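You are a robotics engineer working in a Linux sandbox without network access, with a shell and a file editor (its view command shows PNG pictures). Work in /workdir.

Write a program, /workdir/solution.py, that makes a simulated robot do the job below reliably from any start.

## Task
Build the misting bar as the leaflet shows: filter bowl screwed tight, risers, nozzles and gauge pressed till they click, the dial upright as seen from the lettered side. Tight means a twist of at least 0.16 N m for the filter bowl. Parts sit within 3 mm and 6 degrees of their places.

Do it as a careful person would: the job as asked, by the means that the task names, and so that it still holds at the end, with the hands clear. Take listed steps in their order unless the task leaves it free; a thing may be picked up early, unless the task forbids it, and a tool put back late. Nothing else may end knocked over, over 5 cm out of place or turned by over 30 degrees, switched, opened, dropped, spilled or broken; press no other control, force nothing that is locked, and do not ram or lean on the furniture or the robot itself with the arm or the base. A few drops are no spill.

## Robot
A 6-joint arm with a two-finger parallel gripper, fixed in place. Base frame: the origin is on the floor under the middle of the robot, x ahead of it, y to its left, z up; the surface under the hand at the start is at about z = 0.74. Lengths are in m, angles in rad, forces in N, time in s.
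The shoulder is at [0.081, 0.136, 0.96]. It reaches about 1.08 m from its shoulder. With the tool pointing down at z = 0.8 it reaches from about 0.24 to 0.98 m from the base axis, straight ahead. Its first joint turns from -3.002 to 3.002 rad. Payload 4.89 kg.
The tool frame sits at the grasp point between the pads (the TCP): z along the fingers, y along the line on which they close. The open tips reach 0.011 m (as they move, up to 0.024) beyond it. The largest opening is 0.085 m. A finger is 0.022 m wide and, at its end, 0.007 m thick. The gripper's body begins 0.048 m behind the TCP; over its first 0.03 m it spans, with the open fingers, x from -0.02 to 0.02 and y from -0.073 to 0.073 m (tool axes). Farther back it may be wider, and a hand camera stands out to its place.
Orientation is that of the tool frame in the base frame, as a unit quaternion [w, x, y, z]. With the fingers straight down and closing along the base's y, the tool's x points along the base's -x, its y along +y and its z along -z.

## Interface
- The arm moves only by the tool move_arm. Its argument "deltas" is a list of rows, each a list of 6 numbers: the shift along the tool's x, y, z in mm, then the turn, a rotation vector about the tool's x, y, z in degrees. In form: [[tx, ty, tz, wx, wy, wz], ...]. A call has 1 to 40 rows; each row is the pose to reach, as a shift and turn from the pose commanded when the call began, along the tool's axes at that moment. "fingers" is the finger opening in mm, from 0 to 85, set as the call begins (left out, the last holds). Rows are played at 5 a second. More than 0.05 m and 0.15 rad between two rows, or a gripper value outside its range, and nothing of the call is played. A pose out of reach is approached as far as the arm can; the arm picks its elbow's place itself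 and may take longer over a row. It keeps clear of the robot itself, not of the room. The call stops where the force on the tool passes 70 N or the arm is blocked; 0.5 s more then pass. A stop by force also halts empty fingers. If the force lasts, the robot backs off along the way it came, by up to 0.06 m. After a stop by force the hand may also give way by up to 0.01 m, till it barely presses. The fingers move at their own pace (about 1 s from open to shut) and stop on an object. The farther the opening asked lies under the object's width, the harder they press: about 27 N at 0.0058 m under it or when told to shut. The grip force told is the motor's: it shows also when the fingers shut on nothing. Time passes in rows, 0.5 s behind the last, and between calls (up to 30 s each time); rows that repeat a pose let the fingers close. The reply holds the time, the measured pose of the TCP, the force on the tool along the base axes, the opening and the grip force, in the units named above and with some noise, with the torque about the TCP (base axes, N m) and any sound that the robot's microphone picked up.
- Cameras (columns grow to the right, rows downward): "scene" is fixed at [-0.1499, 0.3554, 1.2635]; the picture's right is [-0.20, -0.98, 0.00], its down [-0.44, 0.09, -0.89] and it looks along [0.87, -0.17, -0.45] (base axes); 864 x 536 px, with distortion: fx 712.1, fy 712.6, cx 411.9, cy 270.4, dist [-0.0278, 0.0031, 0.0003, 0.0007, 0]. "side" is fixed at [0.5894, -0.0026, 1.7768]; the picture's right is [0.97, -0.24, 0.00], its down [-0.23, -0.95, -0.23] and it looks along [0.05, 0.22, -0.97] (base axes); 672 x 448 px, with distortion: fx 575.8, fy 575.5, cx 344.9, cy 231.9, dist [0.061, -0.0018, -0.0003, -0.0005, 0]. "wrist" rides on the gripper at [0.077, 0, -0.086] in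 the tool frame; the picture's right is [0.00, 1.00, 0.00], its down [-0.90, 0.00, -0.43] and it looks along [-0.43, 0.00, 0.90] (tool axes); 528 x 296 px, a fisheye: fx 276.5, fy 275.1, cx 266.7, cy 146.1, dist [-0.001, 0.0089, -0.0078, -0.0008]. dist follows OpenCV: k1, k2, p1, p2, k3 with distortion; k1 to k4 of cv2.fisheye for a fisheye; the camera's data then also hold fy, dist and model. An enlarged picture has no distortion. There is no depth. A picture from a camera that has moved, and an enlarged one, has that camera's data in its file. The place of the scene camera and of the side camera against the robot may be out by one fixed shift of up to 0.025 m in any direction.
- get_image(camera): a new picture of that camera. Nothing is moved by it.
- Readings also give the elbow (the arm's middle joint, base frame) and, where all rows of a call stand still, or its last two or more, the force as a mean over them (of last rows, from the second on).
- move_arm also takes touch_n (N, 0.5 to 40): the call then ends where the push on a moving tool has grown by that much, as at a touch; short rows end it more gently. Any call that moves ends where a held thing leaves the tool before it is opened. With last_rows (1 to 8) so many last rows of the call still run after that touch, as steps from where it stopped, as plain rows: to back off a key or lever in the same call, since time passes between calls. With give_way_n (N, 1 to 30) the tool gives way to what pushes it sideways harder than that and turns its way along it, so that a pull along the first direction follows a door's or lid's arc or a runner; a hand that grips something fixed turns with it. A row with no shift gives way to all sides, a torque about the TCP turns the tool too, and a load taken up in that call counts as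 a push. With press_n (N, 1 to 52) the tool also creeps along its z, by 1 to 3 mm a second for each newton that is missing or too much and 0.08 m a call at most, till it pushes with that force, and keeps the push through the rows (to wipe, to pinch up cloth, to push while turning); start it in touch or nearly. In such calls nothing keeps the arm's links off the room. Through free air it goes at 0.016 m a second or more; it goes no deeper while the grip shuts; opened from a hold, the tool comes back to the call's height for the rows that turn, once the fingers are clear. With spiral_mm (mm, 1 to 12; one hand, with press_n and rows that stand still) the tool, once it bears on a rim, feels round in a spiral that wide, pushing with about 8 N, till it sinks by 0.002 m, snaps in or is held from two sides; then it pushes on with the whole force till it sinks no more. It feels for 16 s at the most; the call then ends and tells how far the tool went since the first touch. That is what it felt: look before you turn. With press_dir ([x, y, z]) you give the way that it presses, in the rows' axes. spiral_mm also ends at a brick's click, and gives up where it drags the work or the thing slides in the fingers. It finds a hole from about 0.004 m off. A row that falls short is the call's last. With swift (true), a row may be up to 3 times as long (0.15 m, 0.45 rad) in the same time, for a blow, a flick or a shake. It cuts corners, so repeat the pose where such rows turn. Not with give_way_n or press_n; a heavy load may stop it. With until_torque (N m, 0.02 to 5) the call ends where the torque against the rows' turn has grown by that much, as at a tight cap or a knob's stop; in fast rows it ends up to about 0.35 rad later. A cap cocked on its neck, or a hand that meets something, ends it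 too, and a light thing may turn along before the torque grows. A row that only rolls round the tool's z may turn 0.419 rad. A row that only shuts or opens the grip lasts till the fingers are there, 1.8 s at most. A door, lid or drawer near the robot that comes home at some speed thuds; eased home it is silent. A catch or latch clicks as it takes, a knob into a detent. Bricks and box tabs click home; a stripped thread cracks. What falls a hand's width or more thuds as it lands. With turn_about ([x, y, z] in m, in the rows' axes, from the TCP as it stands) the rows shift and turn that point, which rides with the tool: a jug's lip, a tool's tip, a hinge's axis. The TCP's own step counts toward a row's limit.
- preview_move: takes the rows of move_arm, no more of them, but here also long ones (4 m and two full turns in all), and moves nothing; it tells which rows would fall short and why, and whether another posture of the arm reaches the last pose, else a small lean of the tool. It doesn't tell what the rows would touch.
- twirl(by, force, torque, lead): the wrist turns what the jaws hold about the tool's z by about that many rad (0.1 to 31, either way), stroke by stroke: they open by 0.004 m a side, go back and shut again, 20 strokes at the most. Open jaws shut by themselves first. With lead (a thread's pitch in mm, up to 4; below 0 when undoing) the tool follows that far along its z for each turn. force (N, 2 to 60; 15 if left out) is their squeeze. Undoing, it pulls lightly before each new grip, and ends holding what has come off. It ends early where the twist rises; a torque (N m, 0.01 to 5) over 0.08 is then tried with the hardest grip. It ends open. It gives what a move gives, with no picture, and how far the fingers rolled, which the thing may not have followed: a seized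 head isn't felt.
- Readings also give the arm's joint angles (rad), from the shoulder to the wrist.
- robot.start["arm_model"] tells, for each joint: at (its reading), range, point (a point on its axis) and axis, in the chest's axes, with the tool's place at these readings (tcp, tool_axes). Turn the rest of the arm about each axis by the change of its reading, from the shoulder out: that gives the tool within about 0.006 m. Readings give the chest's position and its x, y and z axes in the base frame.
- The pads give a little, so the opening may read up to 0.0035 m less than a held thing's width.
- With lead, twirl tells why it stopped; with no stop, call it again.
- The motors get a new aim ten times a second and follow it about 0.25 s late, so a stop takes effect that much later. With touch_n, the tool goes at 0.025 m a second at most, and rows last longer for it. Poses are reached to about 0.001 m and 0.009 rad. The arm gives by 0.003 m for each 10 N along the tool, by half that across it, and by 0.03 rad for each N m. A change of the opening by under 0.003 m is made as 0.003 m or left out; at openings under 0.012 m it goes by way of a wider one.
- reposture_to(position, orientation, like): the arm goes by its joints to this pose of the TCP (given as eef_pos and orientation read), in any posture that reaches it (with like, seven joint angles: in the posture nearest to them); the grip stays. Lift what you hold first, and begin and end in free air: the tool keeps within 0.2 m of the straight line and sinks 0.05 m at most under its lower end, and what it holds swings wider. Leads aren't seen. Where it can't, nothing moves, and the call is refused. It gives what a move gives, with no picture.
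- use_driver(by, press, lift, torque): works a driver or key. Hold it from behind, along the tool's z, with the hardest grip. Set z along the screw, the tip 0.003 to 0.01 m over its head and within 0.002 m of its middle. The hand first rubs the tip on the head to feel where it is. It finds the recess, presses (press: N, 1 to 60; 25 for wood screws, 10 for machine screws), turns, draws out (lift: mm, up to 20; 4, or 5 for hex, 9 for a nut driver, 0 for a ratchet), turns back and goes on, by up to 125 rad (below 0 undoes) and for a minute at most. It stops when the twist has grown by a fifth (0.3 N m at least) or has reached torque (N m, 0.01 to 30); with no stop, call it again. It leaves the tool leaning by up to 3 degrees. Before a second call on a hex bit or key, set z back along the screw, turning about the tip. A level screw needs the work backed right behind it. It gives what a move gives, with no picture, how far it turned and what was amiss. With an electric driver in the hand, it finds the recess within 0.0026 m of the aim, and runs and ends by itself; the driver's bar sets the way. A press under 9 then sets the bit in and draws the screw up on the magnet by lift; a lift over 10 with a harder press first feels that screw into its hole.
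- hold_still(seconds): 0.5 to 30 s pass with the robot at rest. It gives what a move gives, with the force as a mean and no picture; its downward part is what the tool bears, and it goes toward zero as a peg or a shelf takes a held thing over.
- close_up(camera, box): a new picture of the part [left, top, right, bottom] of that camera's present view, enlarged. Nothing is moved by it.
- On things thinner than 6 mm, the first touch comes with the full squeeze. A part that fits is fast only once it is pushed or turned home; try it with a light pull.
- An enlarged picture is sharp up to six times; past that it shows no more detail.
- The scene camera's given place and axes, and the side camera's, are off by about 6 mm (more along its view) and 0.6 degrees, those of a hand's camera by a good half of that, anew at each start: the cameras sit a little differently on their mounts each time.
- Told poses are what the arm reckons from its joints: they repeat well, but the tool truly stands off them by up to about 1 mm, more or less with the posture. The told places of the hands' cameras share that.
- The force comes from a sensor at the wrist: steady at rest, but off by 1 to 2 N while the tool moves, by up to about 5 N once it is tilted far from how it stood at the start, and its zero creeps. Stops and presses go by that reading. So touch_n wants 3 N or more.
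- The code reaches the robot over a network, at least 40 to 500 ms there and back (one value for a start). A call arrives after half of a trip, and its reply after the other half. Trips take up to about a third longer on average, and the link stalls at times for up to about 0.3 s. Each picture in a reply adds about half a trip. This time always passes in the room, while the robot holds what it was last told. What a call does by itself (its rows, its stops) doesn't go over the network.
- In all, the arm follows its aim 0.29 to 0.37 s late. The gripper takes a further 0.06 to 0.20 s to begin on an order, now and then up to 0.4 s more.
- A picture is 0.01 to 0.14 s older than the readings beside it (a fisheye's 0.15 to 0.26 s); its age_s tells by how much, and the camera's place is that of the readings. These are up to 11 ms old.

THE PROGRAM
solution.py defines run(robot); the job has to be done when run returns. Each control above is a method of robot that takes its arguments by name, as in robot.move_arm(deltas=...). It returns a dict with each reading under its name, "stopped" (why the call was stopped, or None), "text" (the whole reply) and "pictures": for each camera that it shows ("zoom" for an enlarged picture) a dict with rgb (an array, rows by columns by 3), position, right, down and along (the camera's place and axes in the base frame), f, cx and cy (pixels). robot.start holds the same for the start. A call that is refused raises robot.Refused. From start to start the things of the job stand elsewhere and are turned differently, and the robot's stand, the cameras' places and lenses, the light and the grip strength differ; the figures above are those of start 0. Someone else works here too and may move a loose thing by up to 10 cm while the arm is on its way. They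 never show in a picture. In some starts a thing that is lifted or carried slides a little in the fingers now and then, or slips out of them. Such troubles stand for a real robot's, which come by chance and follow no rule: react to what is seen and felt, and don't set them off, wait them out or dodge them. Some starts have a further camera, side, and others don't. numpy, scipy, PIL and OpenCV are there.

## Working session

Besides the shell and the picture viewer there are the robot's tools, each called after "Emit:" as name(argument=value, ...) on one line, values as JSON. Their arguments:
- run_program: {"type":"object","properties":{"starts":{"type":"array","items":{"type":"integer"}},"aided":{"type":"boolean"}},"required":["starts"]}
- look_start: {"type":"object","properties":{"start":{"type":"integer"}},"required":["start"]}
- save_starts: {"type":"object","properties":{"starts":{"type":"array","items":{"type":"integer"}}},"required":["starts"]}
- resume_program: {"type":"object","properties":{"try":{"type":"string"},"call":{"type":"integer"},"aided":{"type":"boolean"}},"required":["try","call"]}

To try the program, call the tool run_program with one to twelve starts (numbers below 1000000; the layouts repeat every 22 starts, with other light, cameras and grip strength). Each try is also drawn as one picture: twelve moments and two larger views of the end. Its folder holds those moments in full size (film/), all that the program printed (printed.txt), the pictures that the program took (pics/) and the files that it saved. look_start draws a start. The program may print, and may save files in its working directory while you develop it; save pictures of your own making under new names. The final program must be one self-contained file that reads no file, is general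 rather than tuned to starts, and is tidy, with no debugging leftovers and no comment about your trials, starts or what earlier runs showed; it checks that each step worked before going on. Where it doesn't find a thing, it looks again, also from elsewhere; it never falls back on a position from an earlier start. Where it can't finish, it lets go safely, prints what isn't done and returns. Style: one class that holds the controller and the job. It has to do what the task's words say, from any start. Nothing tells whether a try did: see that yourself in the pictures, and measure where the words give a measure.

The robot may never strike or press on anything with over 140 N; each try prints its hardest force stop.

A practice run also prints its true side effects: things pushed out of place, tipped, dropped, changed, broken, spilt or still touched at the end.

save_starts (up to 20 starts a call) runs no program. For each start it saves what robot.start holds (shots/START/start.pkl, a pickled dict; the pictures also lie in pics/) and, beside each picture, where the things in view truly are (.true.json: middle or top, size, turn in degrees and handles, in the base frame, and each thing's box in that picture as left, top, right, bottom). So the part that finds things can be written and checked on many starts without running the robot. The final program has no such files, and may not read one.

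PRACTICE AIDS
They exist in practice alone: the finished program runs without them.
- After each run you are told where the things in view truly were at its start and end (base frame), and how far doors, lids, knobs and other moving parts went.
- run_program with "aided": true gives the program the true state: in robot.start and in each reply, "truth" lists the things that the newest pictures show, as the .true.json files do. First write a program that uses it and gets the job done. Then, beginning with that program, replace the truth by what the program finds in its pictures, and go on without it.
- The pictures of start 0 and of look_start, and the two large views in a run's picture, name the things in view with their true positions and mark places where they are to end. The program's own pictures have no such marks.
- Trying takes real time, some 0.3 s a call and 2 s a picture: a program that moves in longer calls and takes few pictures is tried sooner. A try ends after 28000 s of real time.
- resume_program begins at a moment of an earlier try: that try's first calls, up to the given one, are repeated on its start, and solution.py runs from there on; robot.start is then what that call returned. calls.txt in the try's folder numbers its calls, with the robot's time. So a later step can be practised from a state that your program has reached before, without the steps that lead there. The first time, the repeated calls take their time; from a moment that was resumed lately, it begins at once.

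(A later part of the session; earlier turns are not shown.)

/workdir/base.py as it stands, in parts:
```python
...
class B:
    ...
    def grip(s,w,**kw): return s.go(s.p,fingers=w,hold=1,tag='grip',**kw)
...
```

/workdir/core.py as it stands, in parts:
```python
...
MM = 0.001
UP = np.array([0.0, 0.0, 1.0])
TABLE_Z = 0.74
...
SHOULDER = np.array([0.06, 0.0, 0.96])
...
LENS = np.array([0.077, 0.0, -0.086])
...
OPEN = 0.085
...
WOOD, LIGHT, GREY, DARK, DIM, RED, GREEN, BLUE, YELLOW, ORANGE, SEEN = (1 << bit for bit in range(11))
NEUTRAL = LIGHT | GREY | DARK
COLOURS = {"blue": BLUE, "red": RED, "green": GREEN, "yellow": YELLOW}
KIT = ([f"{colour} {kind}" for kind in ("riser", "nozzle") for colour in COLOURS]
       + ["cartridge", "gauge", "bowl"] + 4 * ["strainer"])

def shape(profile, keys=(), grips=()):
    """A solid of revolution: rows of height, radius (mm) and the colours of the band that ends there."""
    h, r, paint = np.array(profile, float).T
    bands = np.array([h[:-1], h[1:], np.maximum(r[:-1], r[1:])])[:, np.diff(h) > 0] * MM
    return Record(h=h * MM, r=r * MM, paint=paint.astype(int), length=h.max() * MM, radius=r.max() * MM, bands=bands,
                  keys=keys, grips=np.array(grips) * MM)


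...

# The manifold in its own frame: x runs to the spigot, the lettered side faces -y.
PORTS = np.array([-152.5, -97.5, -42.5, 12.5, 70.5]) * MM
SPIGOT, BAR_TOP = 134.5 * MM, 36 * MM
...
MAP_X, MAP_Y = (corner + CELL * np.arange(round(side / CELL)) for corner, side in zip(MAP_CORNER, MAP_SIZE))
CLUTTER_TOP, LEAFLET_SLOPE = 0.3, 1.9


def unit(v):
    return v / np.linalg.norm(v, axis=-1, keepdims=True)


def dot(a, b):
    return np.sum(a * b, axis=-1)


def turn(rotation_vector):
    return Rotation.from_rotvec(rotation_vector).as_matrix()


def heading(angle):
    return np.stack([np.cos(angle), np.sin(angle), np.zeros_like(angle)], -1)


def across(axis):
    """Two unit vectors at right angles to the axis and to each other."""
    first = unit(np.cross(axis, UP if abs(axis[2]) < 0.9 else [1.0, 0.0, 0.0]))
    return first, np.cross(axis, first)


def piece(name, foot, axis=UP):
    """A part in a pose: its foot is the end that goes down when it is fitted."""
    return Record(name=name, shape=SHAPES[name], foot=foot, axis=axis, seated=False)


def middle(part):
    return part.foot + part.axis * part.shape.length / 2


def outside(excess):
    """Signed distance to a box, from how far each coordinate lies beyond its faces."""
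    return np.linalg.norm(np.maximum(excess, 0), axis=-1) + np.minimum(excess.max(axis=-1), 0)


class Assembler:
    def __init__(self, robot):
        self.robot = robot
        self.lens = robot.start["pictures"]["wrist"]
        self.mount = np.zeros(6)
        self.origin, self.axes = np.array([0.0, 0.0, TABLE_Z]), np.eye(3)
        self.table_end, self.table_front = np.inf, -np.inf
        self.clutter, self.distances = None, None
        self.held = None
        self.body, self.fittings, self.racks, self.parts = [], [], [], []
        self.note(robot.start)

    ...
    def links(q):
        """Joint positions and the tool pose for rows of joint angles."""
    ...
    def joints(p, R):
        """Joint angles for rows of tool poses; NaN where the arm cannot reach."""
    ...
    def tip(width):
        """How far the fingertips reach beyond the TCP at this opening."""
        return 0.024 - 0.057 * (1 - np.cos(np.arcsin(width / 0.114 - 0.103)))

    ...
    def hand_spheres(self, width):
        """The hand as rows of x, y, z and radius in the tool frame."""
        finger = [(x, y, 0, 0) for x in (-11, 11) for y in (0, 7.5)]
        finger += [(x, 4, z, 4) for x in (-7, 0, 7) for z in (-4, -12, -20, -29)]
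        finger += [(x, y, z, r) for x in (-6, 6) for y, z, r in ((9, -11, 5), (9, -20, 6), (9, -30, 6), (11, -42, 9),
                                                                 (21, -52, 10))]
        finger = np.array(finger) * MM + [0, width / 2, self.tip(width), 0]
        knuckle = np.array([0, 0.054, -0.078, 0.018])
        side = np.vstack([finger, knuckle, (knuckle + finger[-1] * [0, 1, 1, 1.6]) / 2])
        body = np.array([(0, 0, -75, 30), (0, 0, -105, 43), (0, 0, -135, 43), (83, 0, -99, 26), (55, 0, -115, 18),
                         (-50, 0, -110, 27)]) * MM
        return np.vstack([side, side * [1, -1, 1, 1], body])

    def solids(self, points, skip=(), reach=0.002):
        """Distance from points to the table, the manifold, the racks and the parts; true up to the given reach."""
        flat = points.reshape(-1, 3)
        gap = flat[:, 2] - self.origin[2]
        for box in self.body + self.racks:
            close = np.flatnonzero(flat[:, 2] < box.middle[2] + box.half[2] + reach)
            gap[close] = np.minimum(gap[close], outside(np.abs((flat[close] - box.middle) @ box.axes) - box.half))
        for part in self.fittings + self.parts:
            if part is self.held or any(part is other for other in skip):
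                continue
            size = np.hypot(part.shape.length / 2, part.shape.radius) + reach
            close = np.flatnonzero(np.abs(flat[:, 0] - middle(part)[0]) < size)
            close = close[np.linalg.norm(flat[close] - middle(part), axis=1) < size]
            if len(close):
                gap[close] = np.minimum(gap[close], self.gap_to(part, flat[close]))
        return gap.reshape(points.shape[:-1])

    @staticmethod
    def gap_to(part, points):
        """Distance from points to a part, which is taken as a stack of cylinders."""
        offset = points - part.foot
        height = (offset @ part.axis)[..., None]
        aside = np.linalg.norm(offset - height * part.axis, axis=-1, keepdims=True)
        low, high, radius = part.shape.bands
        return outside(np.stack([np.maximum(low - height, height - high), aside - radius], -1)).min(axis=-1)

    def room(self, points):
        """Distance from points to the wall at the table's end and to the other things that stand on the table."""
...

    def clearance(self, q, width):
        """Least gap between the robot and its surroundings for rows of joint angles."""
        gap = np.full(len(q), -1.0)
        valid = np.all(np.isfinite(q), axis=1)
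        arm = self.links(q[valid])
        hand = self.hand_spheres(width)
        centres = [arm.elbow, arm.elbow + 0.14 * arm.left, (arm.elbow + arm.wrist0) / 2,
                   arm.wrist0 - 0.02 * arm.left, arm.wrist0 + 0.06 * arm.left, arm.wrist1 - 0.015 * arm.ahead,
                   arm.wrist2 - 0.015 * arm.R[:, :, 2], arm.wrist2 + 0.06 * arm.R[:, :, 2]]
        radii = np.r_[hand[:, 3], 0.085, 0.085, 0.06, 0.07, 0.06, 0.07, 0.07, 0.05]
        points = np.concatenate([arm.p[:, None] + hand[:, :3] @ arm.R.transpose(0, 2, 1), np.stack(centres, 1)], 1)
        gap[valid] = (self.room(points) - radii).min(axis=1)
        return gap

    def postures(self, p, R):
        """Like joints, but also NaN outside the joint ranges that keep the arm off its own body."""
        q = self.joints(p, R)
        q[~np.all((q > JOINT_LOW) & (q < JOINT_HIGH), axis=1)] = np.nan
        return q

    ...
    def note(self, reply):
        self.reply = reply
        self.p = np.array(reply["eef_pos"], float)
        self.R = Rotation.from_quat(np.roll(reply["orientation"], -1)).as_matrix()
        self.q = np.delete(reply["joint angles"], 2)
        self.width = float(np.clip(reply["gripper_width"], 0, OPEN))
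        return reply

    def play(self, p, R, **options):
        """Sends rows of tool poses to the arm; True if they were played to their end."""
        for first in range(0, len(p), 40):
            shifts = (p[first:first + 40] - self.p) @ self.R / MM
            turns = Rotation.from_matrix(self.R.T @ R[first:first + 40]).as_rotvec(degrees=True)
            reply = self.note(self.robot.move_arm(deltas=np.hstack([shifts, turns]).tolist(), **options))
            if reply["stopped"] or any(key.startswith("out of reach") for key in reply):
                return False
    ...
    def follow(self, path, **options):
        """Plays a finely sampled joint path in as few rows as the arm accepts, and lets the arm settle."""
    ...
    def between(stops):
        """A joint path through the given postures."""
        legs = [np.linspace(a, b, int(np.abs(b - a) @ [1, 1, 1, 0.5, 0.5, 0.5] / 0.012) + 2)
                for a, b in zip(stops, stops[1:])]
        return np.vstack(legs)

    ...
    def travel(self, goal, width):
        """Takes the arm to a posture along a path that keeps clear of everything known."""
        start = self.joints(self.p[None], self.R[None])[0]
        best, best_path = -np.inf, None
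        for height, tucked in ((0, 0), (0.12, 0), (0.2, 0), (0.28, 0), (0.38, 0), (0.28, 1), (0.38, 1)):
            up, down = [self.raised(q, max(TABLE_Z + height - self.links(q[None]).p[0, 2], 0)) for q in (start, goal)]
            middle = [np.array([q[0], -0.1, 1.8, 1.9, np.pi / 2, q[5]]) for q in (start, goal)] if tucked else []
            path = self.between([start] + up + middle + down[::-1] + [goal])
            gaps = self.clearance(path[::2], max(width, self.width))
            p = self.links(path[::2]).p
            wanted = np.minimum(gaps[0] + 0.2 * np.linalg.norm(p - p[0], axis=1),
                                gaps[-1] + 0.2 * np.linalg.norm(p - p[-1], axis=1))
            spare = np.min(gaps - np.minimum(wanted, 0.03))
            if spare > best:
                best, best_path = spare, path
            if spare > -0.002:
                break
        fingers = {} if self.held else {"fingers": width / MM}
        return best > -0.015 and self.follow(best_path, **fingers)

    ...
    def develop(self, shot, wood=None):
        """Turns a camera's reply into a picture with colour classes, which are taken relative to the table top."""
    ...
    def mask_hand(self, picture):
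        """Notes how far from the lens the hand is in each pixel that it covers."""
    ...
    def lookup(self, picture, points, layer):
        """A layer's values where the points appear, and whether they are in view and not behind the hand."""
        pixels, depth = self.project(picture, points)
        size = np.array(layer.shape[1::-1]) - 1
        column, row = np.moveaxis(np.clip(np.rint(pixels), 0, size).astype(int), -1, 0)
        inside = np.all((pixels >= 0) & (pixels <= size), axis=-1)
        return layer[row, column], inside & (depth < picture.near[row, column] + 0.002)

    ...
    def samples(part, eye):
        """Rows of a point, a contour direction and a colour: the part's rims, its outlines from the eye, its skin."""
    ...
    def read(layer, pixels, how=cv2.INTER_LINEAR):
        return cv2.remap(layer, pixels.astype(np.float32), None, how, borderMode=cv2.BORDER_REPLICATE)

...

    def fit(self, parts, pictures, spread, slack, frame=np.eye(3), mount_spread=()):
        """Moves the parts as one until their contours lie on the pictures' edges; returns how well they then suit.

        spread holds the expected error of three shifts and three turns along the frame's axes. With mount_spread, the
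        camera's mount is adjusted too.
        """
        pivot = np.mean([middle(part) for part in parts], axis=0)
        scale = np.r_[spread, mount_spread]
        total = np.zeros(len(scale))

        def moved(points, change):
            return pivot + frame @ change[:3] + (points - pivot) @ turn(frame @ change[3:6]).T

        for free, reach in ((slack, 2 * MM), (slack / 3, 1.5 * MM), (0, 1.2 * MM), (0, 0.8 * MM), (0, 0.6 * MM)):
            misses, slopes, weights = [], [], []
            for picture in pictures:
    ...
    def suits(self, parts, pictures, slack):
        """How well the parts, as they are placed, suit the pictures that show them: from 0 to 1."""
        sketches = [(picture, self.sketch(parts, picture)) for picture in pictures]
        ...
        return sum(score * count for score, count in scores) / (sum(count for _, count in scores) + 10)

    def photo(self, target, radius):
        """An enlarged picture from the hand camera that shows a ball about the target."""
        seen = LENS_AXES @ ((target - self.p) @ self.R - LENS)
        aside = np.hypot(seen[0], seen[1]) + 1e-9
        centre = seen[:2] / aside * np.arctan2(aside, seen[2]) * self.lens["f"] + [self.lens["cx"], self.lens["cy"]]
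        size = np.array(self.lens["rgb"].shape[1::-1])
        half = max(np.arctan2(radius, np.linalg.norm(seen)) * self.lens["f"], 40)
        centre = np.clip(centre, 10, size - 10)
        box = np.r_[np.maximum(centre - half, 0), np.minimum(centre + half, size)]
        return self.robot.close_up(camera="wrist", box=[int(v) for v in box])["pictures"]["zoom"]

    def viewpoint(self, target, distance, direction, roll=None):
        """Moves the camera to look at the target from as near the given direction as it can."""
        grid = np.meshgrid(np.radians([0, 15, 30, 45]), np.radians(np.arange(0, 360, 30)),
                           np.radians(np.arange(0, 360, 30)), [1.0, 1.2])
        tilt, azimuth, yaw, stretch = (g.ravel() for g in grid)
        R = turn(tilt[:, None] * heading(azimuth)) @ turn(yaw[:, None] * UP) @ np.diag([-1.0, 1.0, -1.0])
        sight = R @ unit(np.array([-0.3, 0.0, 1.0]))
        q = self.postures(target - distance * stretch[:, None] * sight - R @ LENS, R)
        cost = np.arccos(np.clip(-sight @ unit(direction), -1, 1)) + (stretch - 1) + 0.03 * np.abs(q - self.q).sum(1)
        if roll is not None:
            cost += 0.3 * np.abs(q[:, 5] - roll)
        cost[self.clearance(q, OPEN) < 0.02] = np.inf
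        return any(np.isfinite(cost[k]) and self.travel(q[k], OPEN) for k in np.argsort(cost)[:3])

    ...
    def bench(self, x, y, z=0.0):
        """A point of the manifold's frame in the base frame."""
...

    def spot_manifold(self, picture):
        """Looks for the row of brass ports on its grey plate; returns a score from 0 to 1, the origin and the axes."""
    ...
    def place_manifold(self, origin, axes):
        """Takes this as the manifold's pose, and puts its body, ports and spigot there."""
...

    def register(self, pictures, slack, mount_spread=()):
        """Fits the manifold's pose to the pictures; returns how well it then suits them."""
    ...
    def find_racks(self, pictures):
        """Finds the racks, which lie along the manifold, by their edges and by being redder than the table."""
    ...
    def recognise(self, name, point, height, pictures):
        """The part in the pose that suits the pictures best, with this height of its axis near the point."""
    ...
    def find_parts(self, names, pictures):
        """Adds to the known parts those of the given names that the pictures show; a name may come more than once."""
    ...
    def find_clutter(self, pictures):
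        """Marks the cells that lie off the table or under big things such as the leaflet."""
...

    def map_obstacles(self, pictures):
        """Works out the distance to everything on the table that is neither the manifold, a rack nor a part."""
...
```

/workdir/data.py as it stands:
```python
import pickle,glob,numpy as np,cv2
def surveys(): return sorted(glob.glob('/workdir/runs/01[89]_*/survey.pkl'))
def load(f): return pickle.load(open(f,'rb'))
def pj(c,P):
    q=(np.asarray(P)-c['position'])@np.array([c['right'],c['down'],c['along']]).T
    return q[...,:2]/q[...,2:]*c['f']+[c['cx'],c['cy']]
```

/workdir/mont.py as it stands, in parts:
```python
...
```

View /workdir/pics/m.png

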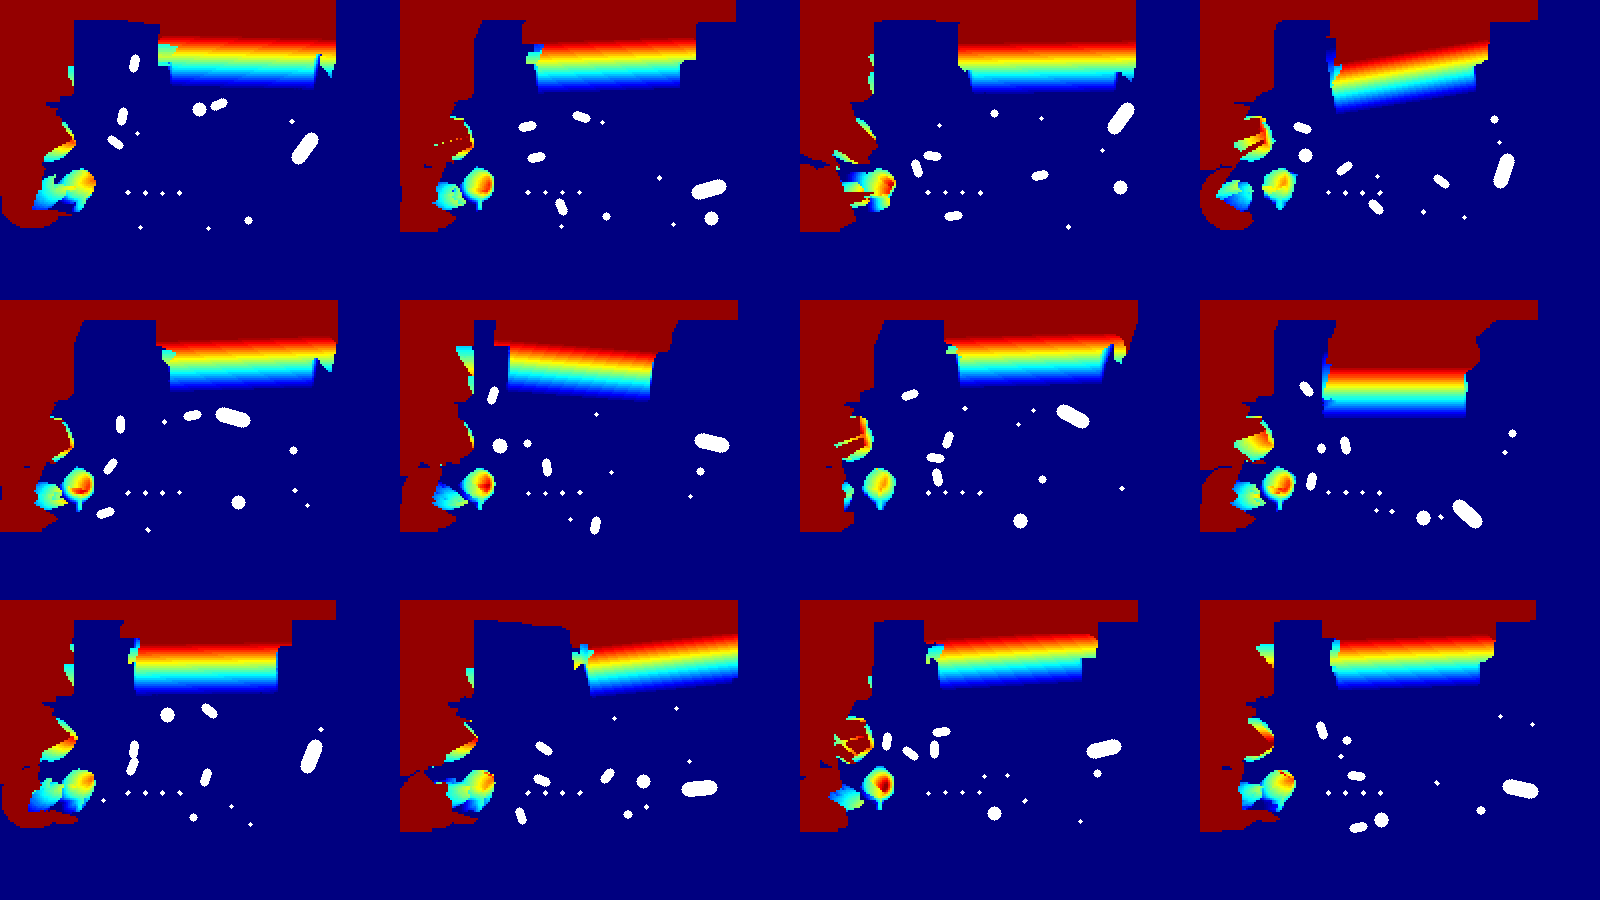

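```bash
cd /workdir; cp core.py core_v1.py; python - <<'E'
s=open('core.py').read()

# shapes: grip height, entry depth
a=s.index('def shape('); b=s.index('# The manifold in its own frame')
s=s[:a]+'''def shape(profile, keys=(), grip=0.0, entry=0.0, clicks=False):
    """A solid of revolution, in mm.

    profile: rows of height, radius and the colours of the band that ends there.
    keys: colours by which it is spotted, each with the height of that patch's middle.
    grip: the height at which it is held. entry: how far it slides onto its seat.
    """
    h, r, paint = np.array(profile, float).T
    bands = np.array([h[:-1], h[1:], np.maximum(r[:-1], r[1:])])[:, np.diff(h) > 0] * MM
    return Record(h=h * MM, r=r * MM, paint=paint.astype(int), length=h.max() * MM, radius=r.max() * MM, bands=bands,
                  keys=keys, grip=grip * MM, girth=2 * np.interp(grip, h, r) * MM, entry=entry * MM, clicks=clicks)


def riser(length, colour):
    return shape([(0, 0, 0), (0, 2.7, colour), (2, 4, colour), (14, 4, colour), (14, 7, colour), (length, 7, colour),
                  (length, 4.5, colour), (length, 0, 0)], [(colour, length / 2 + 7)], length - 14, 14, True)


def nozzle(colour):
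    return shape([(0, 0, 0), (0, 9.3, colour | DARK), (0, 10.8, colour), (22.8, 10.8, colour), (27.6, 4, colour),
                  (27.6, 3.3, 0), (30.2, 3.3, YELLOW | DIM), (30.2, 0, YELLOW | DIM)], [(colour, 13)], 12, 20, True)


SHAPES = {
    "cartridge": shape([(0, 0, 0), (0, 7, NEUTRAL), (0, 12, NEUTRAL), (6, 12, ORANGE), (20, 12, GREY | DIM),
                        (26, 12, ORANGE), (40, 12, GREY | DIM), (46, 12, ORANGE), (46, 7, NEUTRAL), (46, 0, NEUTRAL)],
                       [(ORANGE, 23), (NEUTRAL, 46)], 34, 14),
    "bowl": shape([(0, 0, 0), (0, 22.3, NEUTRAL), (17, 22.3, DARK), (17, 20.5, DARK), (61, 20.5, LIGHT | GREY),
                   (66, 16, LIGHT | GREY), (66, 0, LIGHT | GREY)], [(NEUTRAL, 32), (DARK, 9)], 46, 50),
    "gauge": shape([(0, 0, 0), (0, 3, YELLOW | DIM), (1.5, 4, 0), (22, 4, YELLOW | DIM), (22, 20, DARK),
                    (41, 20, DARK), (42, 18.2, 0), (42, 0, LIGHT)], [(NEUTRAL, 31), (LIGHT, 42)], 32, 14, True),
    "strainer": shape([(0, 0, 0), (0, 2.4, NEUTRAL | DIM), (1, 3.2, 0), (15, 3.2, NEUTRAL | DIM), (15, 6, LIGHT | GREY),
                       (24, 6, LIGHT | GREY), (24, 0, LIGHT)], [(LIGHT, 21)], 19.5, 15),
    "blue riser": riser(99, BLUE), "red riser": riser(69, RED),
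    "green riser": riser(114, GREEN), "yellow riser": riser(84, YELLOW),
    **{name + " nozzle": nozzle(colour) for name, colour in COLOURS.items()},
    "port": shape([(0, 0, 0), (0, 9.2, 0), (16, 9.2, YELLOW), (16, 0, YELLOW)]),
    "spigot": shape([(0, 0, 0), (0, 16.8, 0), (9, 16.8, DARK), (9, 4.9, DARK), (21, 4.9, DARK), (24, 3, DARK),
                     (24, 0, DARK)]),
}

'''+s[b:]
s=s.replace('''CLUTTER_TOP, LEAFLET_SLOPE = 0.3, 1.9
''','''CLUTTER_TOP, LEAFLET_SLOPE = 0.3, 1.9

# Views of the survey: the spot looked at, the lean of the line of sight, and the roll of the wrist.
SURVEY = [((0.0, 0.0), (0.0, -0.5), 0.0), ((0.22, 0.05), (0.1, 0.1), 1.5), ((0.22, -0.05), (-0.6, 0.1), 1.5),
          ((0.2, 0.0), (-0.1, -0.7), 0.0), ((0.0, -0.1), (0.0, 0.4), -1.5), ((0.0, 0.05), (-0.1, 0.0), -1.5),
          ((-0.1, -0.05), (0.6, -0.1), 0.0), ((-0.3, 0.0), (0.1, -0.7), 1.5), ((-0.3, 0.1), (0.0, 0.0), 1.5),
          ((-0.3, -0.1), (0.0, 0.4), 0.0), ((-0.25, -0.05), (-0.6, 0.0), 0.0)]

# The job.
NEEDLE = np.radians(225)
THREAD_DEPTH, TIGHT = 6 * MM, 0.22
HOVER = 0.06
AZIMUTHS = np.radians(np.arange(0, 360, 15))
''')
s=s.replace('''        self.held = None
''','''        self.held, self.grip, self.clicked = None, None, False
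        self.wood, self.tare = None, np.zeros(6)
''').replace("self.table_end, self.table_front = np.inf, -np.inf","self.table_end, self.table_front = 0.25, -0.2")
s=s.replace("axis=axis, seated=False)","axis=axis, seated=False, score=0.0)")

# hand model and clearance
s=s.replace('''        finger = [(x, y, 0, 0) for x in (-11, 11) for y in (0, 7.5)]
''','''        finger = [(x, y, 0, 0) for x in (-11, 0, 11) for y in (0, 7.5)] + [(x, 0, -6, 0) for x in (-11, 11)]
''')
a=s.index('    def clearance'); b=s.index('    def postures')
s=s[:a]+'''    def clearance(self, q, width, skip=(), reach=0.03, laden=False):
        """Least gap between the robot, with what it holds if laden, and its surroundings, for rows of joint angles."""
        gap = np.full(len(q), -1.0)
        valid = np.all(np.isfinite(q), axis=1)
        arm = self.links(q[valid])
        hand = self.hand_spheres(width)
        if laden:
            skin = self.samples(piece(self.held.name, self.grip.foot, self.grip.axis), LENS)[::3, :3]
            hand = np.vstack([hand, np.column_stack([skin, np.full(len(skin), MM)])])
        centres = [arm.elbow, arm.elbow + 0.14 * arm.left, (arm.elbow + arm.wrist0) / 2,
                   arm.wrist0 - 0.02 * arm.left, arm.wrist0 + 0.06 * arm.left, arm.wrist1 - 0.015 * arm.ahead,
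                   arm.wrist2 - 0.015 * arm.R[:, :, 2], arm.wrist2 + 0.06 * arm.R[:, :, 2]]
        radii = np.r_[hand[:, 3], 0.085, 0.085, 0.06, 0.07, 0.06, 0.07, 0.07, 0.05]
        points = np.concatenate([arm.p[:, None] + hand[:, :3] @ arm.R.transpose(0, 2, 1), np.stack(centres, 1)], 1)
        gaps = self.room(points) - radii - 0.004
        for group in (radii <= 0.01, radii > 0.01):
            near = self.solids(points[:, group], skip, reach + radii[group].max()) - radii[group]
            gaps[:, group] = np.minimum(gaps[:, group], near)
        gap[valid] = np.minimum(gaps.min(axis=1), reach)
        return gap

'''+s[b:]
s=s.replace('''        flat = points.reshape(-1, 3)
        gap = flat[:, 2] - self.origin[2]
        for box in self.body + self.racks:
            close = np.flatnonzero(flat[:, 2] < box.middle[2] + box.half[2] + reach)
            gap[close] = np.minimum(gap[close], outside(np.abs((flat[close] - box.middle) @ box.axes) - box.half))
        for part in self.fittings + self.parts:
            if part is self.held or any(part is other for other in skip):
                continue
            size = np.hypot(part.shape.length / 2, part.shape.radius) + reach
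            close = np.flatnonzero(np.abs(flat[:, 0] - middle(part)[0]) < size)
            close = close[np.linalg.norm(flat[close] - middle(part), axis=1) < size]
            if len(close):
                gap[close] = np.minimum(gap[close], self.gap_to(part, flat[close]))
        return gap.reshape(points.shape[:-1])
''','''        flat = points.reshape(-1, 3)
        x, y, z = np.ascontiguousarray(flat.T)
        gap = z - self.origin[2]

        def within(centre, half):
            low, high = centre - half - reach, centre + half + reach
            return np.flatnonzero((z < high[2]) & (x > low[0]) & (x < high[0]) & (y > low[1]) & (y < high[1]))

        for box in self.body + self.racks:
            close = within(box.middle, np.abs(box.axes) @ box.half)
            if len(close):
                gap[close] = np.minimum(gap[close], outside(np.abs((flat[close] - box.middle) @ box.axes) - box.half))
        for part in self.fittings + self.parts:
            if not any(part is other for other in skip):
                close = within(middle(part), np.abs(part.axis) * part.shape.length / 2 + part.shape.radius)
                if len(close):
                    gap[close] = np.minimum(gap[close], self.gap_to(part, flat[close]))
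        return gap.reshape(points.shape[:-1])
''')
s=s.replace('''        self.width = float(np.clip(reply["gripper_width"], 0, OPEN))
        return reply
''','''        self.width = float(np.clip(reply["gripper_width"], 0, OPEN))
        self.load = np.r_[reply["force"], reply["torque"]] - self.tare
        self.clicked |= "snap" in str(reply.get("heard")) or "click" in str(reply.get("heard"))
        if self.held:
            self.held.foot, self.held.axis = self.p + self.R @ self.grip.foot, self.R @ self.grip.axis
            if self.width < self.grip.width - 0.005 or "left the" in str(reply["stopped"]):
                self.forget(self.held)
                raise RuntimeError("it slipped out of the fingers")
        return reply
''')
s=s.replace("gaps = self.clearance(path[::2], max(width, self.width))","gaps = self.clearance(path[::2], max(width, self.width), [self.held], laden=bool(self.held))")
s=s.replace('''    def fit(self, parts, pictures, spread, slack, frame=np.eye(3), mount_spread=()):''','''    def fit(self, parts, pictures, spread, slack, frame=np.eye(3), mount_spread=(), pivot=None):''')
s=s.replace("        pivot = np.mean([middle(part) for part in parts], axis=0)\n","        pivot = np.mean([middle(part) for part in parts], axis=0) if pivot is None else pivot\n")
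s=s.replace('''        return self.robot.close_up(camera="wrist", box=[int(v) for v in box])["pictures"]["zoom"]
''','''        shot = self.robot.close_up(camera="wrist", box=[int(v) for v in box])["pictures"]["zoom"]
        picture = self.develop(shot, self.wood)
        self.mask_hand(picture)
        return picture
''')
s=s.replace("cost[self.clearance(q, OPEN) < 0.02] = np.inf","cost[self.clearance(q, OPEN) < 0.016] = np.inf")
s+='''
    # ---- surveying ----

    def fixed_views(self):
        """Pictures from the cameras in the room, and then from the hand as it turns on the spot."""
        for camera, shot in self.robot.start["pictures"].items():
            if camera != "wrist":
                box = [0, 0, *shot["rgb"].shape[1::-1]]
                yield self.develop(self.robot.close_up(camera=camera, box=box)["pictures"]["zoom"])
        for roll in (0.0, -1.4, -2.8, 1.4, 2.8):
            self.follow(self.between([self.q, np.r_[self.q[:5], roll]]), fingers=OPEN / MM)
            yield self.photo(self.p + self.R @ [0, 0, 0.3], 0.5)

    def find_manifold(self):
        """Spots the manifold from afar and makes sure of it from above; returns that picture."""
        self.play(*self.line(self.p, self.R, np.r_[self.p[:2], max(self.p[2], TABLE_Z + 0.34)], self.R, 0.04))
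        for picture in self.fixed_views():
            for _ in range(3):
                score, origin, axes = self.spot_manifold(picture)
                if score < 0.17:
                    break
                self.place_manifold(origin, axes)
                if np.isfinite(picture.near).any() and score > 0.28 and self.register([picture], 0.012) > 0.2:
                    return picture
                self.viewpoint(self.origin, 0.46, self.axes @ [0, -0.5, 1], 0.0)
                picture = self.photo(self.origin, 0.36)
        raise RuntimeError("the manifold is nowhere to be seen")

    def sweep(self, views, close_ups=None):
        """Takes the pictures of a survey, and some of the ports alone if given a list for them."""
        for (x, y), lean, roll in SURVEY:
            if self.viewpoint(self.bench(x, y), 0.46, self.axes @ np.r_[lean, 1], roll):
                views.append(self.photo(self.bench(x, y), 0.30))
                if close_ups is not None and roll != 0 or close_ups is not None and abs(lean[1]) > 0.6:
                    close_ups.append(self.photo(self.bench(-0.1 if x < 0 else 0.09, 0, 0.04), 0.09))
                if self.distances is None and len(views) < 4:
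                    self.find_clutter(views)
        return views

    def survey(self):
        """Learns where the manifold, the racks, the parts and all else stand, and how the hand camera sits."""
        views, close_ups = [self.find_manifold()], []
        self.wood = views[0].wood
        self.find_clutter(views)
        self.sweep(views, close_ups)
        if self.register(views + close_ups, 0.014, [0.003] * 3 + [0.006] * 3) < 0.3:
            raise RuntimeError("the manifold cannot be measured")
        self.find_racks(views)
        self.find_clutter(views)
        self.find_parts(KIT, views)
        self.map_obstacles(views)

    def forget(self, part):
        """Drops a part from the known ones, and notes where to look for it."""
        self.parts = [other for other in self.parts if other is not part]
        self.last_seen = np.r_[middle(part)[:2], self.origin[2]]
        self.held = None if part is self.held else self.held

    def loose(self, name):
        return [part for part in self.parts if part.name == name and not part.seated]

    def take_stock(self, pictures):
        """Forgets loose parts that the pictures no longer show in their places, and looks for all that are missing."""
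        for part in [part for part in self.parts if not part.seated]:
            showing = [picture for picture in pictures if self.lookup(picture, middle(part), picture.near)[1]]
            if len(showing) > 1 and self.suits([part], showing, 0.002) < 0.35:
                self.forget(part)
        missing = list(KIT)
        for part in self.parts:
            missing.remove(part.name)
        self.find_parts(missing, pictures)

    def locate(self, name):
        """A loose part of this name. Where a part has gone missing, it looks there first, and then everywhere."""
        if self.last_seen is not None:
            spot, self.last_seen, pictures = self.last_seen, None, []
            for lean in ((0, -0.7), (0.5, 0.2), (-0.5, 0.2), (0, 0)):
                if self.viewpoint(spot, 0.34, self.axes @ np.r_[lean, 1]):
                    pictures.append(self.photo(spot, 0.19))
            self.take_stock(pictures)
            self.last_seen = None
        if not self.loose(name):
            self.take_stock(self.sweep([]))
        if not self.loose(name):
            raise RuntimeError("it is nowhere to be seen")
        return max(self.loose(name), key=lambda part: part.score)

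    def study(self, part):
        """Measures a part anew, in any pose, from here and from a little aside; returns the pictures."""
        radius = part.shape.length / 2 + 0.02
        pictures = [self.photo(middle(part), radius)]
        shifts = np.array([(0, 1, 0), (0, -1, 0), (1, 0, 0), (-1, 0, 0)]) @ self.R.T * [0.045, 0.045, 0] + 0.02 * UP
        q = self.postures(self.p + shifts, np.repeat(self.R[None], len(shifts), 0))
        best = np.argmax(self.clearance(q, OPEN, reach=0.015) - 0.0001 * np.arange(len(q)))
        if np.all(np.isfinite(q[best])) and self.travel(q[best], OPEN):
            pictures.append(self.photo(middle(part), radius))
        others, self.parts = self.parts, [other for other in self.parts if other is not part]
        found = piece(part.name, part.foot, part.axis)
        found.score = self.fit([found], pictures, [0.004] * 3 + [0.1] * 3, 0.008)
        if not part.seated:
            found = max(found, self.recognise(part.name, middle(found), part.shape.length / 2, pictures),
                        key=lambda trial: trial.score + 0.03 * trial.axis[2])
        present = min(self.suits([found], [picture], 0) for picture in pictures) > 0.4
        self.parts = others
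        if not present:
            self.forget(part)
            raise RuntimeError("it is not where it was")
        part.foot, part.axis, part.score = found.foot, found.axis, found.score
        return pictures

    # ---- planning grasps ----

    def grasps(self, form):
        """Ways to hold a shape across its axis: its foot and axis in the tool frame, and how firm the hold is."""
        grid = np.meshgrid(np.radians(np.arange(-165, 181, 15)), np.arange(-9, 10, 3) * MM, np.arange(-2, 25, 2) * MM)
        angle, aside, deep = (g.ravel() for g in grid)
        axis = np.stack([np.sin(angle), 0 * angle, -np.cos(angle)], -1)
        foot = np.stack([aside, 0 * aside, self.tip(form.girth) - deep], -1) - form.grip * axis
        heights = np.arange(0.25, form.length / MM, 0.5) * MM
        line = foot[:, None] + heights[:, None] * axis[:, None]
        back = self.tip(form.girth) - line[..., 2]
        on_pad = np.minimum.reduce([0.011 - np.abs(line[..., 0]), back, 0.037 - back])
        excess = np.interp(heights, form.h, form.r) - form.girth / 2
        contact = np.sum(np.clip(on_pad / 0.006, 0, 1) * (np.abs(excess) < 0.3 * MM), axis=1) * 0.5 * MM
        keep = (contact > 1.5 * MM) & ~np.any((on_pad > -0.003) & (excess > 0.3 * MM), axis=1)
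        firm = np.sqrt(np.minimum(contact / min(contact.max(), 0.02), 1)) - 8 * np.abs(aside) - 2 * np.abs(deep - 0.013)
        return Record(foot=foot[keep], axis=axis[keep], firm=firm[keep])

    def poses(self, grasps, foot, axis):
        """Tool poses for each grasp, at each azimuth about the axis, of a part that is placed thus."""
        first = across(axis)[0] if abs(axis[2]) < 0.9 else unit(np.cross(axis, np.cross(self.R[:, 1], axis)))
        y = turn(AZIMUTHS[:, None] * axis) @ first
        world = np.stack([np.cross(y, axis), y, 0 * y + axis], -1)
        inner = np.reshape(grasps.axis, (-1, 3))
        y = unit([0, 1, 0] - inner * inner[:, 1:2])
        R = world @ np.stack([np.cross(y, inner), y, inner], -2)[:, None]
        return foot - (R @ np.reshape(grasps.foot, (-1, 1, 3, 1)))[..., 0], R

    def ease(self, p, R, part, opening, rise, placed=True):
        """How well tool poses suit closing on the part, and rising from there: 0 at best, minus infinity at worst."""
        size, p, R = p.shape[:-1], p.reshape(-1, 3), R.reshape(-1, 3, 3)
        ease = np.full(len(p), -np.inf)
        rows = np.flatnonzero(R[:, 2, 2] < -0.2)
        low, high = self.postures(p[rows], R[rows]), self.postures(p[rows] + rise * UP, R[rows])
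        gap = np.where(np.abs(high - low).sum(axis=1) < 2, 1.0, -1.0)
        for q, width, skip in ((low, min(part.shape.girth, opening), [part]), (low, opening, [] if placed else [part]),
                               ((low + high) / 2, opening, [part]), (high, opening, [part])):
            good = gap > 0.5 * MM
            gap[good] = np.minimum(gap[good], self.clearance(q[good], width, skip, 0.005))
        strain = np.maximum(0.6 - high[:, 2], 0) + np.maximum(np.abs(low[:, 4] - 1.5) - 0.8, 0)
        cost = (1.2 * (1 - gap / 0.005) ** 2 + 0.3 * np.arccos(-R[rows, 2, 2].clip(-1)) ** 2 + strain
                + 0.02 * np.abs(high - self.q).sum(axis=1))
        ease[rows] = np.where(gap > 0.5 * MM, -cost, -np.inf)
        return ease.reshape(size)

    def rests(self, part):
        """Poses in which the part could be laid down in the open, with its top toward the robot or nearly so."""
        spots = self.bench(*np.meshgrid(MAP_X[::4], MAP_Y[MAP_Y > self.table_front + 0.06][::4])).reshape(-1, 3)
        raised = spots + 0.1 * UP
        open_room = np.minimum(self.room(raised) - 0.06, self.room(spots + 0.01 * UP))
        self.origin = self.origin - UP
        free = np.minimum(self.solids(spots + 0.01 * UP, [part], 0.08), open_room).clip(max=0.08)
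        self.origin = self.origin + UP
        merit = free - 0.15 * np.abs(np.linalg.norm((spots - SHOULDER)[:, :2], axis=1) - 0.62)
        merit -= 0.02 * np.linalg.norm(spots - part.foot, axis=1)
        rests = []
        for _ in range(3):
            spot = spots[np.argmax(merit)]
            merit[np.linalg.norm(spots - spot, axis=1) < 0.1] = -np.inf
            home = np.arctan2(*(SHOULDER - spot)[1::-1])
            rests += [piece(part.name, spot + part.shape.radius * UP - axis * part.shape.length / 2, axis)
                      for axis in heading(home + np.radians([0, 50, -50, 100, -100]))]
        return rests

    def choose(self, part, goal):
        """The best grasp that both lifts the part and puts it in the goal's pose, or None."""
        grasps, best = self.grasps(part.shape), None
        p, R = self.poses(grasps, part.foot, part.axis)
        for spare, handicap in ((0.014, 0.0), (0.008, 0.1)):
            opening = 2 * part.shape.radius + spare
            lifting = self.ease(p, R, part, opening, HOVER)
            rows = np.flatnonzero(np.isfinite(lifting).any(axis=1))
            some = Record(foot=grasps.foot[rows], axis=grasps.axis[rows])
            setting = self.ease(*self.poses(some, goal.foot + MM * UP, goal.axis), part, part.shape.girth + 0.01,
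                                part.shape.entry + 0.02, False)
            merit = grasps.firm[rows] + lifting[rows].max(axis=1) + setting.max(axis=1) - handicap
            if np.isfinite(merit).any() and (best is None or merit.max() > best.merit):
                row = rows[np.argmax(merit)]
                column = np.argmax(lifting[row])
                best = Record(p=p[row, column], R=R[row, column], opening=opening, merit=merit.max(), goal=goal)
            if best and best.merit > 0.3:
                break
        return best

    def plan(self, part, goal):
        """A grasp that takes the part to its goal, or else to a rest from which it can be taken better."""
        best = self.choose(part, goal)
        if best is None or best.merit < -0.6:
            for rest in self.rests(part):
                there = self.choose(part, rest)
                if there is None or best and there.merit < best.merit + 0.5:
                    continue
                rest.shape, kept, self.parts = part.shape, self.parts, [p for p in self.parts if p is not part] + [rest]
                onward, self.parts = self.choose(rest, goal), kept
                if onward and onward.merit > (best.merit + 0.5 if best else -0.6):
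                    return there
        if best is None:
            raise RuntimeError("there is no way to grasp it")
        return best

    # ---- handling ----

    def go(self, p, R, width):
        """Travels to a tool pose."""
        q = self.postures(p[None], R[None])[0]
        if not (np.all(np.isfinite(q)) and self.travel(q, width)):
            raise RuntimeError("the way is blocked")

    def shift(self, offset, step=0.015, **options):
        return self.play(*self.line(self.p, self.R, self.p + offset, self.R, step), **options)

    def rise(self, height):
        """Lifts the tool straight up, as far as the arm reaches."""
        for share in (1.0, 0.7, 0.4):
            if np.all(np.isfinite(self.postures(self.p[None] + share * height * UP, self.R[None]))):
                return self.shift(share * height * UP, 0.012)
        return False

    def wait(self, rows=1, **options):
        return self.note(self.robot.move_arm(deltas=[[0.0] * 6] * rows, **options))

    def zero_load(self):
        self.tare, self.load = self.tare + self.load, np.zeros(6)

    def unload(self):
        """Backs off by as much as the arm has given under its load."""
        force = self.load[:3] @ self.R
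        if np.linalg.norm(force) > 3:
            self.shift(self.R @ (force * [0.15, 0.15, 0.3]) * MM, 0.003)

    def clasp(self, part, p, R, opening):
        """Comes down on the part from above with the fingers open, and closes them on it."""
        self.go(p + HOVER * UP, R, opening)
        self.zero_load()
        if not self.play(*self.line(self.p, self.R, p, R, 0.004), touch_n=6):
            short = self.p[2] - p[2]
            self.shift(0.0015 * UP)
            if short > 0.003:
                raise RuntimeError("the fingers met something")
        self.shift(p - self.p if self.p[2] < p[2] + 0.0005 else 0 * UP)
        self.wait(fingers=0)
        self.wait(2)
        if abs(self.width + 0.0005 - part.shape.girth) > 0.0035:
            self.wait(fingers=opening / MM)
            raise RuntimeError("the fingers did not close on it")
        axis = unit(part.axis @ self.R * [1, 0, 1])
        held_at = (part.foot + part.shape.grip * part.axis - self.p) @ self.R * [1, 0, 1]
        self.held, self.grip = part, Record(foot=held_at - part.shape.grip * axis, axis=axis, width=self.width)

    def release(self):
        """Lets go without pushing or pulling, and lifts the hand clear."""
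        self.unload()
        part, self.held = self.held, None
        self.wait(fingers=(part.shape.girth + 0.01) / MM)
        self.wait()
        self.rise(HOVER)

    def pick(self, part, goal):
        """Measures the part from close by and lifts it; returns the pose that this grasp can take it to."""
        plan = self.plan(part, goal)
        for _ in range(3):
            self.go(plan.p + (HOVER + 0.02) * UP, plan.R, OPEN)
            self.study(part)
            plan = self.plan(part, goal)
            if np.trace(self.R.T @ plan.R) > 1 + 2 * np.cos(0.6):
                break
        self.clasp(part, plan.p, plan.R, plan.opening)
        self.rise(HOVER)
        return plan.goal

    def check_grip(self):
        """Measures how the held part sits in the fingers."""
        part = self.held
        picture = self.photo(middle(part), part.shape.length / 2 + 0.015)
        pivot = part.foot + part.shape.grip * part.axis
        trials = []
        for angles, slack in (([0], 0.003), (np.arange(-60, 61, 8), 0.012)):
            for swing in turn(np.radians(angles)[:, None] * self.R[:, 1]):
                trials.append(piece(part.name, pivot + swing @ (part.foot - pivot), swing @ part.axis))
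            self.parts = [other for other in self.parts if other is not part]
            for trial in sorted(trials, key=lambda trial: -self.suits([trial], [picture], slack))[:4]:
                spread = [slack / 2, 0.0005, slack / 2, 0.01, 0.1, 0.01]
                trial.score = self.fit([trial], [picture], spread, slack, self.R, pivot=pivot)
            self.parts.append(part)
            best = max(trials, key=lambda trial: trial.score)
            if best.score > 0.62:
                break
        if best.score > 0.4:
            part.foot, part.axis = best.foot, best.axis
            self.grip.foot, self.grip.axis = (best.foot - self.p) @ self.R, best.axis @ self.R
        return picture

    def bring(self, goal, height):
        """Carries the held part to this height over the goal, however it has come to sit in the fingers."""
        part = self.held
        for _ in range(4):
            p, R = self.poses(self.grip, goal.foot + MM * UP, goal.axis)
            ease = self.ease(p[0], R[0], part, part.shape.girth + 0.01, height, False)
            if not np.isfinite(ease).any():
                raise RuntimeError("it sits badly in the fingers")
            self.go(p[0, np.argmax(ease)] + height * UP, R[0, np.argmax(ease)], self.width)
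            picture = self.check_grip()
            if np.linalg.norm(part.foot - goal.foot - height * UP) < 0.008 and part.axis @ goal.axis > np.cos(0.15):
                return picture
        raise RuntimeError("it keeps moving in the fingers")

    def lower(self, goal, height, step, **options):
        """Moves the held part in a straight line to this height over the goal; True if nothing stopped it."""
        R = turn(np.cross(self.held.axis, goal.axis)) @ self.R
        return self.play(*self.line(self.p, self.R, goal.foot + height * UP - R @ self.grip.foot, R, step), **options)

    def lay_down(self, rest):
        self.bring(rest, 0.03)
        self.lower(rest, 0.006, 0.006)
        self.zero_load()
        self.lower(rest, -0.002, 0.001, touch_n=3)
        self.release()

    def press(self, force, rows=10, **options):
        return self.wait(rows, press_n=force, press_dir=(-UP @ self.R).tolist(), **options)

    def insert(self, goal, stop):
        """Slides the held part onto its seat, to this height over it, feeling for the way in if it lands on the rim."""
        part, entry = self.held, self.held.shape.entry
        picture = self.bring(goal, entry + 0.02)
        if part.name == "gauge":
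            swing = turn(self.dial_error(part, picture) * UP)
            R = swing @ turn(np.cross(part.axis, UP)) @ self.R
            p = goal.foot - R @ self.grip.foot
            if self.ease(p, R, part, part.shape.girth + 0.01, entry + 0.02, False) > -1.2:
                self.go(p + (entry + 0.02) * UP, R, self.width)
                self.check_grip()
        self.lower(goal, entry + 0.005, 0.004)
        self.lower(goal, entry + 0.004, 0.004)
        self.zero_load()
        self.clicked = False
        self.lower(goal, stop, 0.0015, touch_n=5)
        if part.foot[2] - goal.foot[2] > max(stop, 0) + 0.005:
            self.press(9, 3, spiral_mm=4)
        if part.foot[2] - goal.foot[2] > max(stop, 0) + 0.005 and not self.clicked:
            self.rise(0.03)
            raise RuntimeError("it does not go in")

    def swivel(self, part, angle, **options):
        """Turns the hand about the part's upright axis."""
        swings = turn(np.linspace(0, angle, int(abs(angle) / 0.12) + 2)[1:, None] * UP)
        return self.play(part.foot + swings @ (self.p - part.foot), swings @ self.R, **options)

    def stroke(self, part, angle, **options):
        """Grips the part on its seat and turns it by as much of the angle as one stroke allows; keeps holding it."""
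        grasps, opening = self.grasps(part.shape), part.shape.girth + 0.012
        p, R = self.poses(grasps, part.foot, UP)
        ease = self.ease(p, R, part, opening, HOVER)
        q = self.joints(p.reshape(-1, 3), R.reshape(-1, 3, 3)).reshape(*ease.shape, 6)
        way, best = int(np.sign(angle)) or 1, (-np.inf, None, 0)
        for steps in range(1, min(int(abs(angle) / AZIMUTHS[1]) + 2, 21)):
            smooth = np.abs(np.roll(q, -way, 1) - q).sum(axis=2) < 1.5
            ease = np.where(smooth, np.minimum(ease, np.roll(ease, -way, 1)), -np.inf)
            reach = min(steps * AZIMUTHS[1], abs(angle))
            merit = grasps.firm[:, None] + ease + 0.5 * np.log(reach + 0.01)
            if merit.max() > best[0]:
                best = merit.max(), np.unravel_index(merit.argmax(), merit.shape), way * reach
        if best[1] is None:
            raise RuntimeError("there is no room to turn it")
        self.clasp(part, p[best[1]], R[best[1]], opening)
        return self.swivel(part, best[2], **options)

    def push(self, part):
        """Presses the part home from above with the shut fingertips."""
        angle = np.radians([0, 15, -15, 30, -30])
        axis = np.stack([np.sin(angle), 0 * angle, -np.cos(angle)], -1)
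        touch = np.stack([-0.005 * np.sign(angle), 0 * angle, 0 * angle + self.tip(0)], -1)
        p, R = self.poses(Record(foot=touch - part.shape.length * axis, axis=axis), part.foot, UP)
        ease = self.ease(p, R, part, 0.0, 0.04, False)
        if not np.isfinite(ease).any():
            raise RuntimeError("there is no room to push it")
        best = np.unravel_index(ease.argmax(), ease.shape)
        self.go(p[best] + 0.03 * UP, R[best], 0.0)
        self.wait(fingers=0)
        self.shift(-0.036 * UP, 0.002, touch_n=4)
        self.press(36 if part.shape.clicks else 8, 12)
        self.unload()
        self.rise(HOVER)

    # ---- the job ----

    def dial_error(self, gauge, picture):
        """The turn about the vertical that would set the dial upright, read from its red needle."""
        first = unit(np.cross(np.cross(gauge.axis, self.axes[:, 0]), gauge.axis))
        grid = np.mgrid[-140:141, -140:141].transpose(1, 2, 0) * 0.1 * MM
        face = gauge.foot + gauge.shape.length * gauge.axis + grid @ [first, np.cross(gauge.axis, first)]
        tint, seen = self.lookup(picture, face, picture.tones[..., 1])
        seen &= np.linalg.norm(grid, axis=2) < 0.014
        red = tint[seen] - np.median(tint[seen]) if seen.mean() > 0.4 else np.zeros(1)
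        if np.percentile(red, 99.5) < 0.08:
            raise RuntimeError("its dial cannot be read")
        spots = grid[seen][red > 0.45 * np.percentile(red, 99.5)]
        way = cv2.fitLine((spots / MM).astype(np.float32), cv2.DIST_HUBER, 0.3, 0.001, 0.001)[:2, 0]
        way = way * np.sign(way @ spots.mean(axis=0))
        return (NEEDLE - np.arctan2(way[1], way[0]) + np.pi) % (2 * np.pi) - np.pi

    def set_dial(self, gauge):
        """Turns the gauge in its port, before it is pressed home, until the dial is upright."""
        for _ in range(12):
            error = self.dial_error(gauge, self.check_grip() if self.held else self.study(gauge)[0])
            if self.held and abs(error) < np.radians(1.5):
                return
            if not self.held:
                self.stroke(gauge, error)
            elif abs(error) < 0.2:
                self.swivel(gauge, error)
            else:
                self.release()
        raise RuntimeError("its dial does not come upright")

    def tighten(self, bowl, goal):
        """Screws the bowl down, stroke by stroke, until it resists with more than the twist that is asked for."""
        for _ in range(40):
            if self.held:
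                self.release()
            bowl.foot, bowl.axis = np.r_[goal.foot[:2], bowl.foot[2]], UP
            if self.stroke(bowl, -2 * np.pi, until_torque=0.25):
                continue
            self.swivel(bowl, -0.1)
            self.wait(2)
            if self.load[5] + np.cross(self.p - bowl.foot, self.load[:3])[2] > TIGHT:
                self.held = None
                self.wait(fingers=(bowl.shape.girth + 0.012) / MM)
                self.rise(HOVER)
                return
        raise RuntimeError("it does not come tight")

    @staticmethod
    def upright_on(part, goal):
        """Whether the part stands in its seat, home or not."""
        offset = part.foot - goal.foot
        return np.hypot(*offset[:2]) < 0.003 and part.axis[2] > np.cos(0.12) and offset[2] < part.shape.entry - 0.003

    def secure(self, part, goal):
        """Takes a part that is in its seat the rest of the way, lets go of it and checks that it is home."""
        if part.name == "bowl":
            self.tighten(part, goal)
        elif part.name == "gauge" and not self.clicked:
            self.set_dial(part)
        for force in (22, 28):
            if self.held and part.shape.clicks and not self.clicked:
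                self.press(force)
        if self.held:
            self.release()
        for pushes in range(3):
            self.wait(fingers=OPEN / MM)
            self.study(part)
            if not self.upright_on(part, goal):
                raise RuntimeError("it is not in its seat")
            home = part.foot[2] - goal.foot[2] < 0.002
            if home and (self.clicked or pushes or not part.shape.clicks):
                part.seated, part.axis = True, UP
                return
            if part.name == "bowl" or pushes == 2:
                raise RuntimeError("it is not home")
            self.push(part)

    def install(self, name, seat):
        """Fits a part of this name with its foot at the seat; returns the part."""
        goal, failures = piece(name, seat), 0
        stop = {"bowl": THREAD_DEPTH - 0.003, "gauge": 0.005}.get(name, -0.001)
        self.clicked = False
        for _ in range(10):
            try:
                if self.held and failures > 1:
                    failures = 0
                    self.set_aside()
                part = self.held or self.locate(name)
                part = next((other for other in self.loose(name) if self.upright_on(other, goal)), part)
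                if not self.held and not self.upright_on(part, goal):
                    reached = self.pick(part, goal)
                    if reached is not goal:
                        self.lay_down(reached)
                        continue
                if self.held:
                    self.insert(goal, stop)
                self.secure(part, goal)
                return part
            except RuntimeError as trouble:
                print(f"{name}: {trouble}")
                failures += 1
                self.back_off(goal)
        raise RuntimeError(f"the {name} could not be fitted")

    def back_off(self, goal):
        """Gets the hand into free air after a step went wrong; a part that is in its seat is left there."""
        try:
            if self.held and self.upright_on(self.held, goal):
                self.release()
            else:
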